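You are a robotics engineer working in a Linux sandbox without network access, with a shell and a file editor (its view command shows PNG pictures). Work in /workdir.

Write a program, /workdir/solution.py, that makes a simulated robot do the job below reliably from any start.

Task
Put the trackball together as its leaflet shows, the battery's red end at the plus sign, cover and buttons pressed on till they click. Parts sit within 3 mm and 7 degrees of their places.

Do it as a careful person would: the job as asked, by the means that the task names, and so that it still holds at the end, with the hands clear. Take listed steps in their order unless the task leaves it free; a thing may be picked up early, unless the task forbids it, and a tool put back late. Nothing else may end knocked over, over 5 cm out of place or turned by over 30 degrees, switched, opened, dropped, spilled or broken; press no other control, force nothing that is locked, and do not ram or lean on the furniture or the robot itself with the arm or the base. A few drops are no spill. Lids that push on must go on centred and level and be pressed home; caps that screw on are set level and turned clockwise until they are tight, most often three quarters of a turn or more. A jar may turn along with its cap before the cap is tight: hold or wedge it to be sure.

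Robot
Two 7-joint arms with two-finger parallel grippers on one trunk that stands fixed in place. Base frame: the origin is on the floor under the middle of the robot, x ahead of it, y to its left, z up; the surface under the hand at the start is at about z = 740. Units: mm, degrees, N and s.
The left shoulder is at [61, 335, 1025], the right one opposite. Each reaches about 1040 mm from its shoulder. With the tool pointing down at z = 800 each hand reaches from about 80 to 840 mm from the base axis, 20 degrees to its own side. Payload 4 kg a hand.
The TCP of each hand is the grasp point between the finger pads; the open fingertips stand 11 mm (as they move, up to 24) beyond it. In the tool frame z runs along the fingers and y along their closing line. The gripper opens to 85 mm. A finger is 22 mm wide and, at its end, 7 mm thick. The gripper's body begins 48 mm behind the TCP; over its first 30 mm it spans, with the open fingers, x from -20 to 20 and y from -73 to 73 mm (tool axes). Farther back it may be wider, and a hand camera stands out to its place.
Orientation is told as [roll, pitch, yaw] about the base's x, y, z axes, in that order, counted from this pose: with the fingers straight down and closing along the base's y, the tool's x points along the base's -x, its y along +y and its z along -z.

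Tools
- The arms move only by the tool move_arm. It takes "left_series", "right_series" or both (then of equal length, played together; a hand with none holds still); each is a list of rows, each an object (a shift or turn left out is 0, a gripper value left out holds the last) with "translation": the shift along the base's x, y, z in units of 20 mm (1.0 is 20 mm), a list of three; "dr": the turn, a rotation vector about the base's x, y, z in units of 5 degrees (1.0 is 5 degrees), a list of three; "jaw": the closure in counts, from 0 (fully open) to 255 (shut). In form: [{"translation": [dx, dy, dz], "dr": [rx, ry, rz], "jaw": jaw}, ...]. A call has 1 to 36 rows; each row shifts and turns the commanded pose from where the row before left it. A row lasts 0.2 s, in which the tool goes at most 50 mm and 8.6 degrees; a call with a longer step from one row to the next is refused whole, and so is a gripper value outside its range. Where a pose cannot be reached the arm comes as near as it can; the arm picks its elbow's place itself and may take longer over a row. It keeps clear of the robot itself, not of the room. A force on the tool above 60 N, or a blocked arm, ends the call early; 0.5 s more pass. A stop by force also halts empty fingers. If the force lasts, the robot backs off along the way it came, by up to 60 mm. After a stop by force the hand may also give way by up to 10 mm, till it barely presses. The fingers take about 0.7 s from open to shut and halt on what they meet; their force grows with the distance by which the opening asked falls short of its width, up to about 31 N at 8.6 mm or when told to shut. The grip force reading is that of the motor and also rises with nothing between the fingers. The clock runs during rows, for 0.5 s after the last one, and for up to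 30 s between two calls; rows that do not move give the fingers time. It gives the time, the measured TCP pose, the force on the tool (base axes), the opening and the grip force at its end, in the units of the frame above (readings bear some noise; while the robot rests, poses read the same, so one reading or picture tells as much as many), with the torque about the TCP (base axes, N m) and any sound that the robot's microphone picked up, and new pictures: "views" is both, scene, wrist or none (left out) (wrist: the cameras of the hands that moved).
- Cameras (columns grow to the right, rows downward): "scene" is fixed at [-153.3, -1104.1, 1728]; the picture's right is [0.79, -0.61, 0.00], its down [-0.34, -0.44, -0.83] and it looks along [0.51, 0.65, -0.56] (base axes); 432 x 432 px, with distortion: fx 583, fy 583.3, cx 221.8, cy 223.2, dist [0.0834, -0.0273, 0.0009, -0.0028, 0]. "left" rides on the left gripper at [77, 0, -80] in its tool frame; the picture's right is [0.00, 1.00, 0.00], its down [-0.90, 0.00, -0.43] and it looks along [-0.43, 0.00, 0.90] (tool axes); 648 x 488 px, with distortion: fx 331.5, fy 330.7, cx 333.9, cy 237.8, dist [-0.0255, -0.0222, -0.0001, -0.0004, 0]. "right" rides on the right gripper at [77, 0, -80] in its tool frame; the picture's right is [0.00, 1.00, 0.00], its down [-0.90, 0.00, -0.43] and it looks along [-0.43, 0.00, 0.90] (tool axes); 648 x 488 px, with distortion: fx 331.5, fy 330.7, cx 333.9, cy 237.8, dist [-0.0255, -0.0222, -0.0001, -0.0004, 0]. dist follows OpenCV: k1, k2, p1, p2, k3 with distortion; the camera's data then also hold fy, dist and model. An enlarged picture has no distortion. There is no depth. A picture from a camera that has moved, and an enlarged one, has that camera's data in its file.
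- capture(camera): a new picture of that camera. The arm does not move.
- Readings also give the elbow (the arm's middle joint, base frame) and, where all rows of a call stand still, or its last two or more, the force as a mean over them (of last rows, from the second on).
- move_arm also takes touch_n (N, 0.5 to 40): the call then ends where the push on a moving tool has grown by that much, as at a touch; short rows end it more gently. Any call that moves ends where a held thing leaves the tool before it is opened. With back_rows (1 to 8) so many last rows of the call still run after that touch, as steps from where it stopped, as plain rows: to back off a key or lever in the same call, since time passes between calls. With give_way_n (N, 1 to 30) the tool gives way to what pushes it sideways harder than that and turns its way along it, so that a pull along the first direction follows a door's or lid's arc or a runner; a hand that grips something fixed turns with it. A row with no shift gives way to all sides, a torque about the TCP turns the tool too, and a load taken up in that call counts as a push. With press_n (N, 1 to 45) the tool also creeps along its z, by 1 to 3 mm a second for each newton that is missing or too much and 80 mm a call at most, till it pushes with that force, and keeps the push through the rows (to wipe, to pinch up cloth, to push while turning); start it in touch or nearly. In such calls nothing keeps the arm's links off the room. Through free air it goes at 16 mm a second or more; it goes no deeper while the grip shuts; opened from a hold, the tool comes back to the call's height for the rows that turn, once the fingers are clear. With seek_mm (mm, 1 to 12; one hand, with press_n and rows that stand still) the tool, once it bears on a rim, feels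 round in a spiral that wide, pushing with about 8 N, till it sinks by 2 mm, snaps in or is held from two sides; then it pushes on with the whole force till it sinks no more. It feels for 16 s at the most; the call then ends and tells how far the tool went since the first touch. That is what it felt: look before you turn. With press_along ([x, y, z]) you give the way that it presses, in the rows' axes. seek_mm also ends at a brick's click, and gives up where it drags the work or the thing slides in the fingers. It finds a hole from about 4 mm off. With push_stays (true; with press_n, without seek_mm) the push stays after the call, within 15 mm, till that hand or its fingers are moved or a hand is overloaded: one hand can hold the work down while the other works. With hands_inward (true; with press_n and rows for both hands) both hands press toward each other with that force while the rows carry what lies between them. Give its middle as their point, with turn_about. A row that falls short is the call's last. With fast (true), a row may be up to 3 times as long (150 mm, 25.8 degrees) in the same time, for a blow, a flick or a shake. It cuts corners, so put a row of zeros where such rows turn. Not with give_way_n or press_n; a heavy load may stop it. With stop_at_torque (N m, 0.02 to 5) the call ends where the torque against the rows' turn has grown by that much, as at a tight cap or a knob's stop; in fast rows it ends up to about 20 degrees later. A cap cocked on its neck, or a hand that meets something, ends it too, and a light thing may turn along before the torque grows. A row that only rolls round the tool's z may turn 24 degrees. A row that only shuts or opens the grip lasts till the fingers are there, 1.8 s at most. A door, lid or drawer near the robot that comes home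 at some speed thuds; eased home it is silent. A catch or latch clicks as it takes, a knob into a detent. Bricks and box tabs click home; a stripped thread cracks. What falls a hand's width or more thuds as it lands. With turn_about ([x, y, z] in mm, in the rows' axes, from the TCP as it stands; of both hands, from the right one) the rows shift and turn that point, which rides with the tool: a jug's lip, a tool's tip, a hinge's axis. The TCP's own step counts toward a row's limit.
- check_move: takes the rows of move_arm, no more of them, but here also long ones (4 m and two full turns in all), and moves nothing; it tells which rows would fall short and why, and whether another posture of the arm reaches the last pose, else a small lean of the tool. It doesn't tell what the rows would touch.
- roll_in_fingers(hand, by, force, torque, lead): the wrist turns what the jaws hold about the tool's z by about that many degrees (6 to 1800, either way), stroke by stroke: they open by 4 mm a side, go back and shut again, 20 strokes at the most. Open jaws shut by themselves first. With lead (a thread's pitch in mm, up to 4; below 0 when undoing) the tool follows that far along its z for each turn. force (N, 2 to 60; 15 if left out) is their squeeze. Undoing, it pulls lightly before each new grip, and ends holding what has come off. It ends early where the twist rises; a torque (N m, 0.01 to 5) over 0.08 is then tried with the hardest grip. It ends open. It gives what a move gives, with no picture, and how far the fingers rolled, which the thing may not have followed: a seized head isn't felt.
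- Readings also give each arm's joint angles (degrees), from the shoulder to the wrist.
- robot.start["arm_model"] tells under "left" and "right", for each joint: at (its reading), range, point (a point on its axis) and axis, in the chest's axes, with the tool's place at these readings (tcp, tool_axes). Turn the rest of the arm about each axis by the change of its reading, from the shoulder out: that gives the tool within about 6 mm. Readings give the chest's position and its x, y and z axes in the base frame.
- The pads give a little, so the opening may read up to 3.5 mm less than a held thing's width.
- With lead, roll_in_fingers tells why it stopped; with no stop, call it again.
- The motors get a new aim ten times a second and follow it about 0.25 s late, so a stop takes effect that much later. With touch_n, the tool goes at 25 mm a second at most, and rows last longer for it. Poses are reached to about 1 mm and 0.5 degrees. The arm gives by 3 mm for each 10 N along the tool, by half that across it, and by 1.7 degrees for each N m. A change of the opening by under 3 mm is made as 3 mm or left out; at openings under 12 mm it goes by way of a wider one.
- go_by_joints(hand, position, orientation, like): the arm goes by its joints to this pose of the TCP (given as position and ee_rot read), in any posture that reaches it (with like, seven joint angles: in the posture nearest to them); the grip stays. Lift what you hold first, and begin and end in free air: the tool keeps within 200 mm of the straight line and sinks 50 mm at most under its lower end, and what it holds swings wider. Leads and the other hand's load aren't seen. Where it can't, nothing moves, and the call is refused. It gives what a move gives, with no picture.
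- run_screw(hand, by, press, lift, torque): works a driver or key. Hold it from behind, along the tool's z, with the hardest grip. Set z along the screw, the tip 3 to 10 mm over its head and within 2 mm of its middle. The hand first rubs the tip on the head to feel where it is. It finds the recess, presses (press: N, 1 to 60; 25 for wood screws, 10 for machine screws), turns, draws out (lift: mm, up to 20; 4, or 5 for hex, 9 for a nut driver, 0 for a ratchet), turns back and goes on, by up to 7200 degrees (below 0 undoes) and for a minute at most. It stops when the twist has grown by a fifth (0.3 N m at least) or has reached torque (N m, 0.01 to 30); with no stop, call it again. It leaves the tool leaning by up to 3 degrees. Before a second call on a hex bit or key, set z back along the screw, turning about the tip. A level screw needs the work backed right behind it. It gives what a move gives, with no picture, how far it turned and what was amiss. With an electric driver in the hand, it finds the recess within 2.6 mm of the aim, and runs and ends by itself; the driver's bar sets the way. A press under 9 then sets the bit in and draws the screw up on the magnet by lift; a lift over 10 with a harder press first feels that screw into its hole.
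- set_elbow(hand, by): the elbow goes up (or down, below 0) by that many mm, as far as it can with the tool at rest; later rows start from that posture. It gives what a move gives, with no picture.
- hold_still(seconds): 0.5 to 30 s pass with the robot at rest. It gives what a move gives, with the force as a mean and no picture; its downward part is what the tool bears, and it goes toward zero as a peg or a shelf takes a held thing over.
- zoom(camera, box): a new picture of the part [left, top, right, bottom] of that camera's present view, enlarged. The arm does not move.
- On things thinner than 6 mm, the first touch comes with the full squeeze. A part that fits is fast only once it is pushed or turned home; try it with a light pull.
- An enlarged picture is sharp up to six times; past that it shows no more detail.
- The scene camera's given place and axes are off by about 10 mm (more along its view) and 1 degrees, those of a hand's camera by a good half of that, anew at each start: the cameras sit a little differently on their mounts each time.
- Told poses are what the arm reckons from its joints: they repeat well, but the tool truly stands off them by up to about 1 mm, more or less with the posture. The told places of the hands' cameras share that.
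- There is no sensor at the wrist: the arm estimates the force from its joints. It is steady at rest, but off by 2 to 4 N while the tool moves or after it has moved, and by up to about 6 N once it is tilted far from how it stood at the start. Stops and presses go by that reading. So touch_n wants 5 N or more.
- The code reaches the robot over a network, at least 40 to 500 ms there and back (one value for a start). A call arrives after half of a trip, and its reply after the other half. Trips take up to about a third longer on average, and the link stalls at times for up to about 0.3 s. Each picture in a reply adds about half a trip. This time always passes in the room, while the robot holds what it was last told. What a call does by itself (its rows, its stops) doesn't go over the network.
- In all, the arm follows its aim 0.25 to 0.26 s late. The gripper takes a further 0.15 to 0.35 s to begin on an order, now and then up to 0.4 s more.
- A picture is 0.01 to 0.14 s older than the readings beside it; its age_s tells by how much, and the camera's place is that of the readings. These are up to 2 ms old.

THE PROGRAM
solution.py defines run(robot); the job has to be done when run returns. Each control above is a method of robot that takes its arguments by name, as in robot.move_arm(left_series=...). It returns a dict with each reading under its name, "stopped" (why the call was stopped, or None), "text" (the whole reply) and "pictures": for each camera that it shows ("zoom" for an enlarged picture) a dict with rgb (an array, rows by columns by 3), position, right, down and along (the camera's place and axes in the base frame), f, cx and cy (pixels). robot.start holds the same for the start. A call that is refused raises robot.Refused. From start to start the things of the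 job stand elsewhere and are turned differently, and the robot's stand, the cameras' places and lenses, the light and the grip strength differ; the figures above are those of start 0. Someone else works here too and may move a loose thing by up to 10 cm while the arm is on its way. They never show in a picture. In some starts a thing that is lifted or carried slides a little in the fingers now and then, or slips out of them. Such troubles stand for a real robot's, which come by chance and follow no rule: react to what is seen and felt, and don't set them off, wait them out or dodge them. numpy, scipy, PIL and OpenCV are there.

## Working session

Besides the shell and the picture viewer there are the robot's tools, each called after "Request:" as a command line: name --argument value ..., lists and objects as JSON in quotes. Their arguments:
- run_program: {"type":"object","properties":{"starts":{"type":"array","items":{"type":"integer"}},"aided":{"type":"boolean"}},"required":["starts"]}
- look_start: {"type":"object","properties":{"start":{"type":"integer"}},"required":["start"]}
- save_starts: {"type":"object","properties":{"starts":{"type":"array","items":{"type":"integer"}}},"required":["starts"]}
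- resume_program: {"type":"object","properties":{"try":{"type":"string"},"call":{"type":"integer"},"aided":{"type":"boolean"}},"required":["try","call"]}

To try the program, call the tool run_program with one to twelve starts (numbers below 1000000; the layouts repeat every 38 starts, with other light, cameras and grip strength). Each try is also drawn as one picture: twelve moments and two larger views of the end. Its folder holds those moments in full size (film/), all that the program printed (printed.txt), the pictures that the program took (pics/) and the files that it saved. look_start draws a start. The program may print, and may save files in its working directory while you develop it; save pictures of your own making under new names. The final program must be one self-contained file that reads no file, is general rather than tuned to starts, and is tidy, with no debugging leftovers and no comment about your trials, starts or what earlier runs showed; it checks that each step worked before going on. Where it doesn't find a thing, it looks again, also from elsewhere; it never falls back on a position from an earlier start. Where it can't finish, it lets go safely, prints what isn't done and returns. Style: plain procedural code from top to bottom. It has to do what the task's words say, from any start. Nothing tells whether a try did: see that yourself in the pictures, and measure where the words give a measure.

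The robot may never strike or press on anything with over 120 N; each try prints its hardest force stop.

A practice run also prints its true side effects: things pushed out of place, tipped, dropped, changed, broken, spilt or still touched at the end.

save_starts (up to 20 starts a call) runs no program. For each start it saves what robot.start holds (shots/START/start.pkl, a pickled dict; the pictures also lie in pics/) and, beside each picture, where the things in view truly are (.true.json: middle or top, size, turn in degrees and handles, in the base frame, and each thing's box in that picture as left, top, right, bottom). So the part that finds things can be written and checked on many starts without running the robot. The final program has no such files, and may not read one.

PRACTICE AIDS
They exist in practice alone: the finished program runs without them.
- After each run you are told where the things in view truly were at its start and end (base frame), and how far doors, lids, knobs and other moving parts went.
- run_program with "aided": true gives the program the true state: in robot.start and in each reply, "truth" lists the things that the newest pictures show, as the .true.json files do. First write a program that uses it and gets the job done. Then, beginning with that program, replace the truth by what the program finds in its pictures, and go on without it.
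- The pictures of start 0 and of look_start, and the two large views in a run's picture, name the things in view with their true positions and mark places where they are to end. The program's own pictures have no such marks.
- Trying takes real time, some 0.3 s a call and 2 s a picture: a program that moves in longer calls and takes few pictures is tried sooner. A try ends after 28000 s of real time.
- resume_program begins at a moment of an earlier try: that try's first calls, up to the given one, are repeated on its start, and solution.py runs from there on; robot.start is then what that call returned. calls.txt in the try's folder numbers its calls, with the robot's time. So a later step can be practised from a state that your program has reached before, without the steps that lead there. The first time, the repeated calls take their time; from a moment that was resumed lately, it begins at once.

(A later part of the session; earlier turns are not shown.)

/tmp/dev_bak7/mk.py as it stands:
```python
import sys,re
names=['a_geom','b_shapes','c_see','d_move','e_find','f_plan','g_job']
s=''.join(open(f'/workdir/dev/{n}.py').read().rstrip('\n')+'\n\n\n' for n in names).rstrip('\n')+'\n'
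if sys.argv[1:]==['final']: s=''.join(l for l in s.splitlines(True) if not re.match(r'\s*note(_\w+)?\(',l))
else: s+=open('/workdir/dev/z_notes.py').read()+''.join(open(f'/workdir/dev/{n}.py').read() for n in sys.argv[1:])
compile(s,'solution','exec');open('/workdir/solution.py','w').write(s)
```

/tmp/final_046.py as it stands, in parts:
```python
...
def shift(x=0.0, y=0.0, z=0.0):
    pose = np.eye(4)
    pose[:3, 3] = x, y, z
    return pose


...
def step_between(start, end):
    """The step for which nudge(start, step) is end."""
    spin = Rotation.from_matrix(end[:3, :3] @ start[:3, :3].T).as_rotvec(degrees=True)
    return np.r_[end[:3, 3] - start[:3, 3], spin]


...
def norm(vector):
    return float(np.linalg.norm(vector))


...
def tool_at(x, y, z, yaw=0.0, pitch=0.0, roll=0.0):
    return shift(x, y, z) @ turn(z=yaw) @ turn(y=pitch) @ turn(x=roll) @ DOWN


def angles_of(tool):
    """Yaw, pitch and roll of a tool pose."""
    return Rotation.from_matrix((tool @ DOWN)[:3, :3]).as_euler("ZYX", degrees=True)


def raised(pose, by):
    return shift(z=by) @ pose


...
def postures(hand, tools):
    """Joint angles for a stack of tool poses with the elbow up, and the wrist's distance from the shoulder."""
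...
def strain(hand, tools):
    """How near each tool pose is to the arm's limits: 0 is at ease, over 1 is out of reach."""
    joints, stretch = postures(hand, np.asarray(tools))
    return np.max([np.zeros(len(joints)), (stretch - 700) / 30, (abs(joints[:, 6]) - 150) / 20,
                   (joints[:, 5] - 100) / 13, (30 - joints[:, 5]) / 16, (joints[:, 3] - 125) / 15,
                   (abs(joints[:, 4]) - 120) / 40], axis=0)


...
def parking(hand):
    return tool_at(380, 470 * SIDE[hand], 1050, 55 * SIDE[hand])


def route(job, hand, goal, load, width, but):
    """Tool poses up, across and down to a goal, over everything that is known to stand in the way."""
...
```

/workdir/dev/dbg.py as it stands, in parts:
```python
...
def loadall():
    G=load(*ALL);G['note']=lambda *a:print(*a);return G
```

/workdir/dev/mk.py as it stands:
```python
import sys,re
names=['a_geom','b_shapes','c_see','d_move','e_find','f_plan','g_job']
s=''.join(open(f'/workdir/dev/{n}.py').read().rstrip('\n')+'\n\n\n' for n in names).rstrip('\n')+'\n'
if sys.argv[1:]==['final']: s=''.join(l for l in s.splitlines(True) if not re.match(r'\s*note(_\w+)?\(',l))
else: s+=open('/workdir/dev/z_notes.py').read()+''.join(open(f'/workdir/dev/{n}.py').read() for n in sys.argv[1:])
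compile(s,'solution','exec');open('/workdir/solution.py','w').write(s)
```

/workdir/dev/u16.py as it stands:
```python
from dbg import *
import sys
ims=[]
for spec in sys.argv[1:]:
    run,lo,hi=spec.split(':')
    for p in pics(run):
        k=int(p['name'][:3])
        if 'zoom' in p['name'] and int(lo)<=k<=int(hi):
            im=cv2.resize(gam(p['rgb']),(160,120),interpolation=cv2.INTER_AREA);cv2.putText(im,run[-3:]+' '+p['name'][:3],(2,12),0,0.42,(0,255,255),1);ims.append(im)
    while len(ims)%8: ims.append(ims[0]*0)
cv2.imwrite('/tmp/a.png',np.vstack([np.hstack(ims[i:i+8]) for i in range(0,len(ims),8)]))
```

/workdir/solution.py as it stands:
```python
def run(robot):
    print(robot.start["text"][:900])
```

View /tmp/a.png

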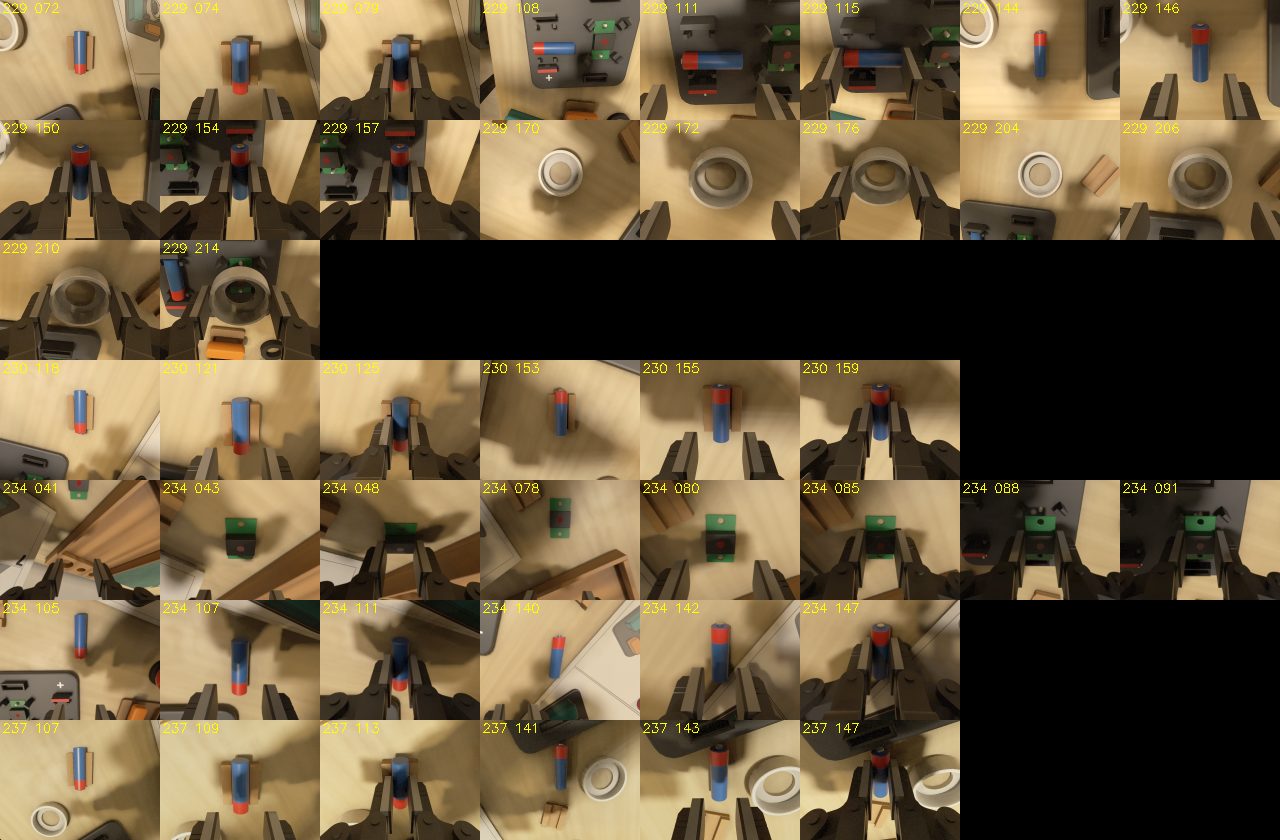

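Request:
resume_program --try "048_start230" --call 103

```text
start 230: the program ran to its end; ended at 232 s after 0 calls; force stops 0; side effects: none; picture: runs/049_start230/film.png
truly, at the start (base frame, mm): trackball base middle [625.0, 0.0, 754.0], turned -84.0 degrees; sensor board middle [575.0, 114.0, 745.0], turned -121.0 degrees; blue battery middle [647.0, 125.0, 751.0], turned -68.0 degrees; bearing cup middle [536.0, 205.0, 748.0], turned 121.0 degrees; trackball ball middle [681.0, -199.0, 762.0], turned 100.0 degrees; palm cover middle [529.0, -132.0, 752.0], turned -83.0 degrees; click button middle [614.0, -111.0, 758.0], turned -90.0 degrees; click button middle [614.0, -155.0, 758.0], turned -90.0 degrees; red spring box middle [451.0, -335.0, 758.0], turned -85.0 degrees; green damper box middle [546.0, -335.0, 758.0], turned -93.0 degrees; yellow switch box middle [356.0, -335.0, 758.0], turned -98.0 degrees; wax tin middle [551.0, 305.0, 758.0], turned -90.0 degrees; button holder middle [614.0, -133.0, 747.0], turned -90.0 degrees; purple cable box middle [441.0, -445.0, 758.0], turned -96.0 degrees; orange stabiliser box middle [536.0, -445.0, 758.0], turned -87.0 degrees; oil bottle middle [551.0, 378.0, 778.0], turned -90.0 degrees
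truly, at the end (base frame, mm): trackball base middle [595.0, -8.0, 754.0], turned -83.0 degrees; sensor board middle [621.0, -4.0, 755.0], turned -83.0 degrees; blue battery middle [650.0, 126.0, 751.0], turned -67.0 degrees; bearing cup middle [536.0, 205.0, 748.0], turned 121.0 degrees; trackball ball middle [681.0, -199.0, 762.0], turned 100.0 degrees; palm cover middle [529.0, -132.0, 752.0], turned -83.0 degrees; click button middle [614.0, -111.0, 758.0], turned -90.0 degrees; click button middle [614.0, -155.0, 758.0], turned -90.0 degrees; card cradle middle [649.0, 125.0, 744.0], turned -67.0 degrees; trackball leaflet middle [834.0, 34.0, 873.0], turned -91.0 degrees; wax tin middle [551.0, 305.0, 758.0], turned -90.0 degrees; ball stand middle [681.0, -131.0, 744.0], turned -90.0 degrees; button holder middle [614.0, -133.0, 747.0], turned -90.0 degrees; oil bottle middle [551.0, 378.0, 778.0], turned -90.0 degrees; care box middle [751.0, 365.0, 755.0], turned -90.0 degrees; teal keycap box middle [346.0, -445.0, 758.0], turned -86.0 degrees
truly, parts that move: brown carton left bottom flap turns from 90 (shut) to 0 (open) degrees: 0 at the start, 0 to 0 on the way, 0 at the end
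clock: 231.8
left_position: [647.4, 124.3, 795.4]
left_ee_rot: [0.2, 0.1, -67.8]
left_ft_force: [-1.0, -0.4, -1.8]
left_wrist_torque: [0.06, -0.28, -0.04]
left_grip_width: 0.0
left_grip_force: 25.2
left_joint angles: [37.6, 60.7, 42.3, 64.9, -39.2, 67.7, -108.7]
left_elbow: [357.0, 111.1, 1227.1]
right_position: [380.8, -470.3, 1049.7]
right_ee_rot: [-0.1, -0.1, -54.7]
right_ft_force: [1.2, 0.7, -0.4]
right_wrist_torque: [-0.1, 0.12, 0.07]
right_grip_width: 85.2
right_grip_force: 0.0
right_joint angles: [-37.9, 7.1, -16.1, 98.6, 2.2, 74.6, 146.6]
right_elbow: [95.9, -365.0, 1442.9]
left joints allow a turn about the tool's z of: [330.0, -70.0]
chest position: [0.1, -0.2, 1024.7]
chest axes: [[1.0, 0.0, 0.0], [0.0, 1.0, 0.0], [0.0, 0.0, 1.0]]
stopped in row 3 (left hand): the held thing left the tool; the commanded pose is now the measured one
```

Request:
resume_program --try "048_start237" --call 94

```text
start 237: the program ran to its end; ended at 180 s after 0 calls; force stops 0; side effects: none; picture: runs/050_start237/film.png
truly, at the start (base frame, mm): trackball base middle [643.0, 32.0, 754.0], turned -83.0 degrees; sensor board middle [599.0, 236.0, 745.0], turned 111.0 degrees; blue battery middle [690.0, 191.0, 751.0], turned -119.0 degrees; bearing cup middle [616.0, 152.0, 748.0], turned -175.0 degrees; trackball ball middle [739.0, -189.0, 762.0], turned 47.0 degrees; palm cover middle [566.0, -205.0, 752.0], turned -20.0 degrees; click button middle [563.0, -94.0, 751.0], turned -117.0 degrees; click button middle [672.0, -183.0, 757.0], turned 155.0 degrees; red spring box middle [501.0, -335.0, 758.0], turned -85.0 degrees; yellow switch box middle [406.0, -335.0, 758.0], turned -98.0 degrees; green damper box middle [596.0, -335.0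, 758.0], turned -93.0 degrees; button holder middle [659.0, -144.0, 747.0], turned -91.0 degrees; wax tin middle [601.0, 305.0, 758.0], turned -90.0 degrees; purple cable box middle [491.0, -445.0, 758.0], turned -96.0 degrees; orange stabiliser box middle [586.0, -445.0, 758.0], turned -87.0 degrees; teal keycap box middle [396.0, -445.0, 758.0], turned -86.0 degrees
truly, at the end (base frame, mm): trackball base middle [643.0, 32.0, 754.0], turned -83.0 degrees; sensor board middle [669.0, 35.0, 755.0], turned -83.0 degrees; blue battery middle [663.0, 125.0, 747.0], turned -104.0 degrees; bearing cup middle [616.0, 152.0, 748.0], turned -175.0 degrees; trackball ball middle [739.0, -189.0, 762.0], turned 47.0 degrees; palm cover middle [566.0, -205.0, 752.0], turned -20.0 degrees; click button middle [563.0, -94.0, 751.0], turned -117.0 degrees; click button middle [672.0, -183.0, 757.0], turned 155.0 degrees; card cradle middle [690.0, 191.0, 744.0], turned -119.0 degrees; wax tin middle [601.0, 305.0, 758.0], turned -90.0 degrees; trackball leaflet middle [882.0, 10.0, 873.0], turned -90.0 degrees; button holder middle [659.0, -144.0, 747.0], turned -91.0 degrees; ball stand middle [731.0, -135.0, 744.0], turned -90.0 degrees; oil bottle middle [601.0, 378.0, 778.0], turned -90.0 degrees; teal keycap box middle [396.0, -445.0, 758.0], turned -86.0 degrees; care box middle [801.0, 365.0, 755.0], turned -90.0 degrees
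truly, parts that move: brown carton left bottom flap turns from 90 (shut) to 0 (open) degrees: 0 at the start, 0 to 0 on the way, 0 at the end; brown carton left wall turns from 90 (shut) to 0 (open) degrees: 2 at the start, 2 to 2 on the way, 2 at the end
clock: 180.0
left_position: [648.7, 113.8, 812.8]
left_ee_rot: [0.2, 0.2, -102.2]
left_ft_force: [3.3, 2.2, -2.6]
left_wrist_torque: [-0.38, 0.65, -0.05]
left_grip_width: 0.0
left_grip_force: 25.7
left_joint angles: [38.4, 60.1, 43.4, 62.8, -39.0, 70.3, -75.9]
left_elbow: [352.0, 108.0, 1231.0]
right_position: [381.2, -470.4, 1050.2]
right_ee_rot: [-0.1, 0.1, -55.0]
right_ft_force: [-0.4, 1.3, 0.9]
right_wrist_torque: [-0.24, -0.09, -0.08]
right_grip_width: 85.1
right_grip_force: 0.1
right_joint angles: [-37.2, 7.2, -15.3, 98.3, 2.0, 74.8, 146.5]
right_elbow: [97.0, -365.0, 1442.1]
left joints allow a turn about the tool's z of: [300.0, -110.0]
chest position: [-0.1, -0.2, 1024.9]
chest axes: [[1.0, 0.0001, 0.0], [-0.0001, 1.0, 0.0001], [0.0, -0.0001, 1.0]]
stopped in row 7 (left hand): the held thing left the tool; the commanded pose is now the measured one
```

```bash
cd /workdir/dev && python3 mk.py final && cmp ../solution.py /tmp/final_046.py && echo restored && cat > u17.py <<'E'
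from dbg import *
G=loadall();G['note']=lambda *a:None;globals().update({k:v for k,v in G.items() if k[0]!='_'})
rng=np.random.default_rng(1)
def pose(hand,leanmax):
    while True:
        t=tool_at(rng.uniform(430,780),rng.uniform(-330,350),rng.uniform(765,830),rng.uniform(-180,180),rng.uniform(-leanmax,leanmax)*(rng.random()<0.6))
        if max(strain(hand,[t,raised(t,46)]))<1: return raised(t,46)
for leanmax in (20,56):
    bad=0;worst=0;wa=0;N=1500
    for k in range(N):
        hand='left';a,b=pose(hand,leanmax),pose(hand,leanmax)
        if k%5==0: a=parking(hand)
        if k%5==1: b=parking(hand)
        y,p,r=angles_of(a)
        job={'base':None,'offsets':{hand:np.zeros(6)},'standoffs':{hand:shift()},'readings':{hand+'_ee_rot':[r,p,y],hand+'_position':a[:3,3],hand+'_grip_width':85,hand+'_joint angles':postures(hand,a[None])[0][0]}}
        path=[a]+route(job,hand,b,(),85,None)
        S=np.array([step_between(s,e) for s,e in zip(path,path[1:])])
        d,an=np.linalg.norm(S[:,:3],axis=1).max(),np.linalg.norm(S[:,3:],axis=1).max()
        bad+=d>50 or an>8.6;worst=max(worst,d);wa=max(wa,an)
    print(leanmax,bad,'of',N,worst,wa)
E
time python3 u17.py
```

```text
restored
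20 0 of 1500 34.988040237378534 7.99944424458211
56 0 of 1500 40.252467674141144 7.998363930111265
real	1m4.672s
user	1m4.740s
sys	0m0.052s
```

```bash
cd /workdir/dev && python3 u16.py 048_start226:70:72 048_start226:183:335 048_start228:45:88 048_start228:156:176 048_start237:44:82; cd /workdir && python3 -c "import ast;ast.parse(open('solution.py').read());print('ok')"; cmp solution.py runs/048_start237/solution.py && echo identical; tail -32 solution.py
```

```text
ok
identical


def new_job(robot):
    """All that is known and kept track of while the job is done."""
    job = {"robot": robot, "readings": dict(robot.start), "working": None, "clicks": 0,
           "calibrated": set(), "mounts": {hand: np.zeros(6) for hand in SIDE},
           "offsets": {hand: np.zeros(6) for hand in SIDE}, "standoffs": {hand: shift() for hand in SIDE}, "biases": {},
           "base": None, "leaflets": [], "loose": [], "fitted": [], "work area": None,
           "sure": False, "lost at": None, "failed grips": [], "vain looks": [], "drags": []}
    for hand in SIDE:
        told = make_view(robot.start["pictures"][hand], hand, 0)["tool"]
        job["biases"][hand] = told[:3, 3] - read_tool(job, hand)[:3, 3]
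    return job


def run(robot):
    job = new_job(robot)
    for hand in SIDE:
        swing_to_parking(job, hand)
    fruitless = 0
    for _ in range(40):
        if not missing(job) or fruitless == 4:
            break
        surveyed = not job["sure"]
        job["sure"] = job["sure"] or survey(job, fruitless > 0)
        if job["sure"] and advance(job, missing(job)[0]):
            fruitless = 0
        else:
            job["sure"], fruitless = False, fruitless + surveyed
    if job["working"]:
        park(job, job["working"])
    print("Not fitted: " + ", ".join(missing(job)) if missing(job) else "The trackball is assembled.")
```

View /tmp/a.png

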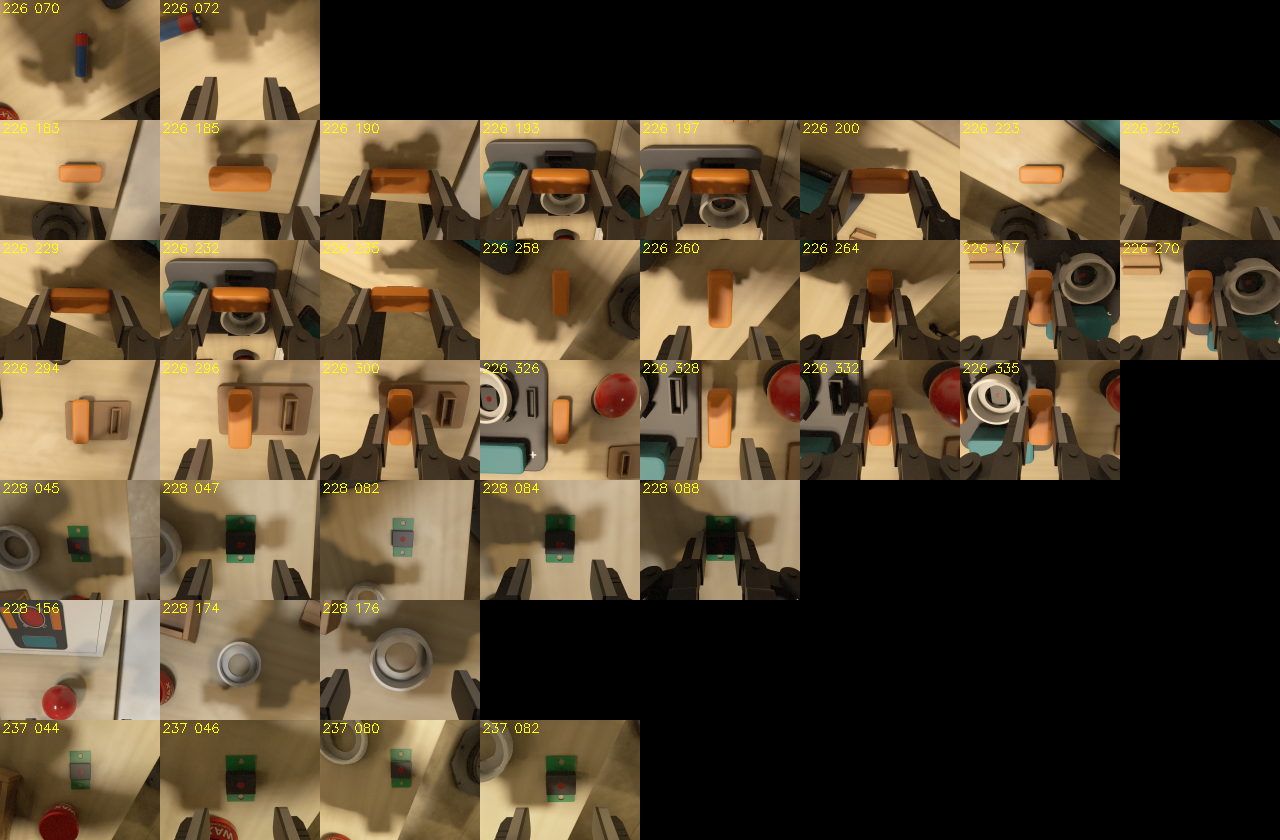

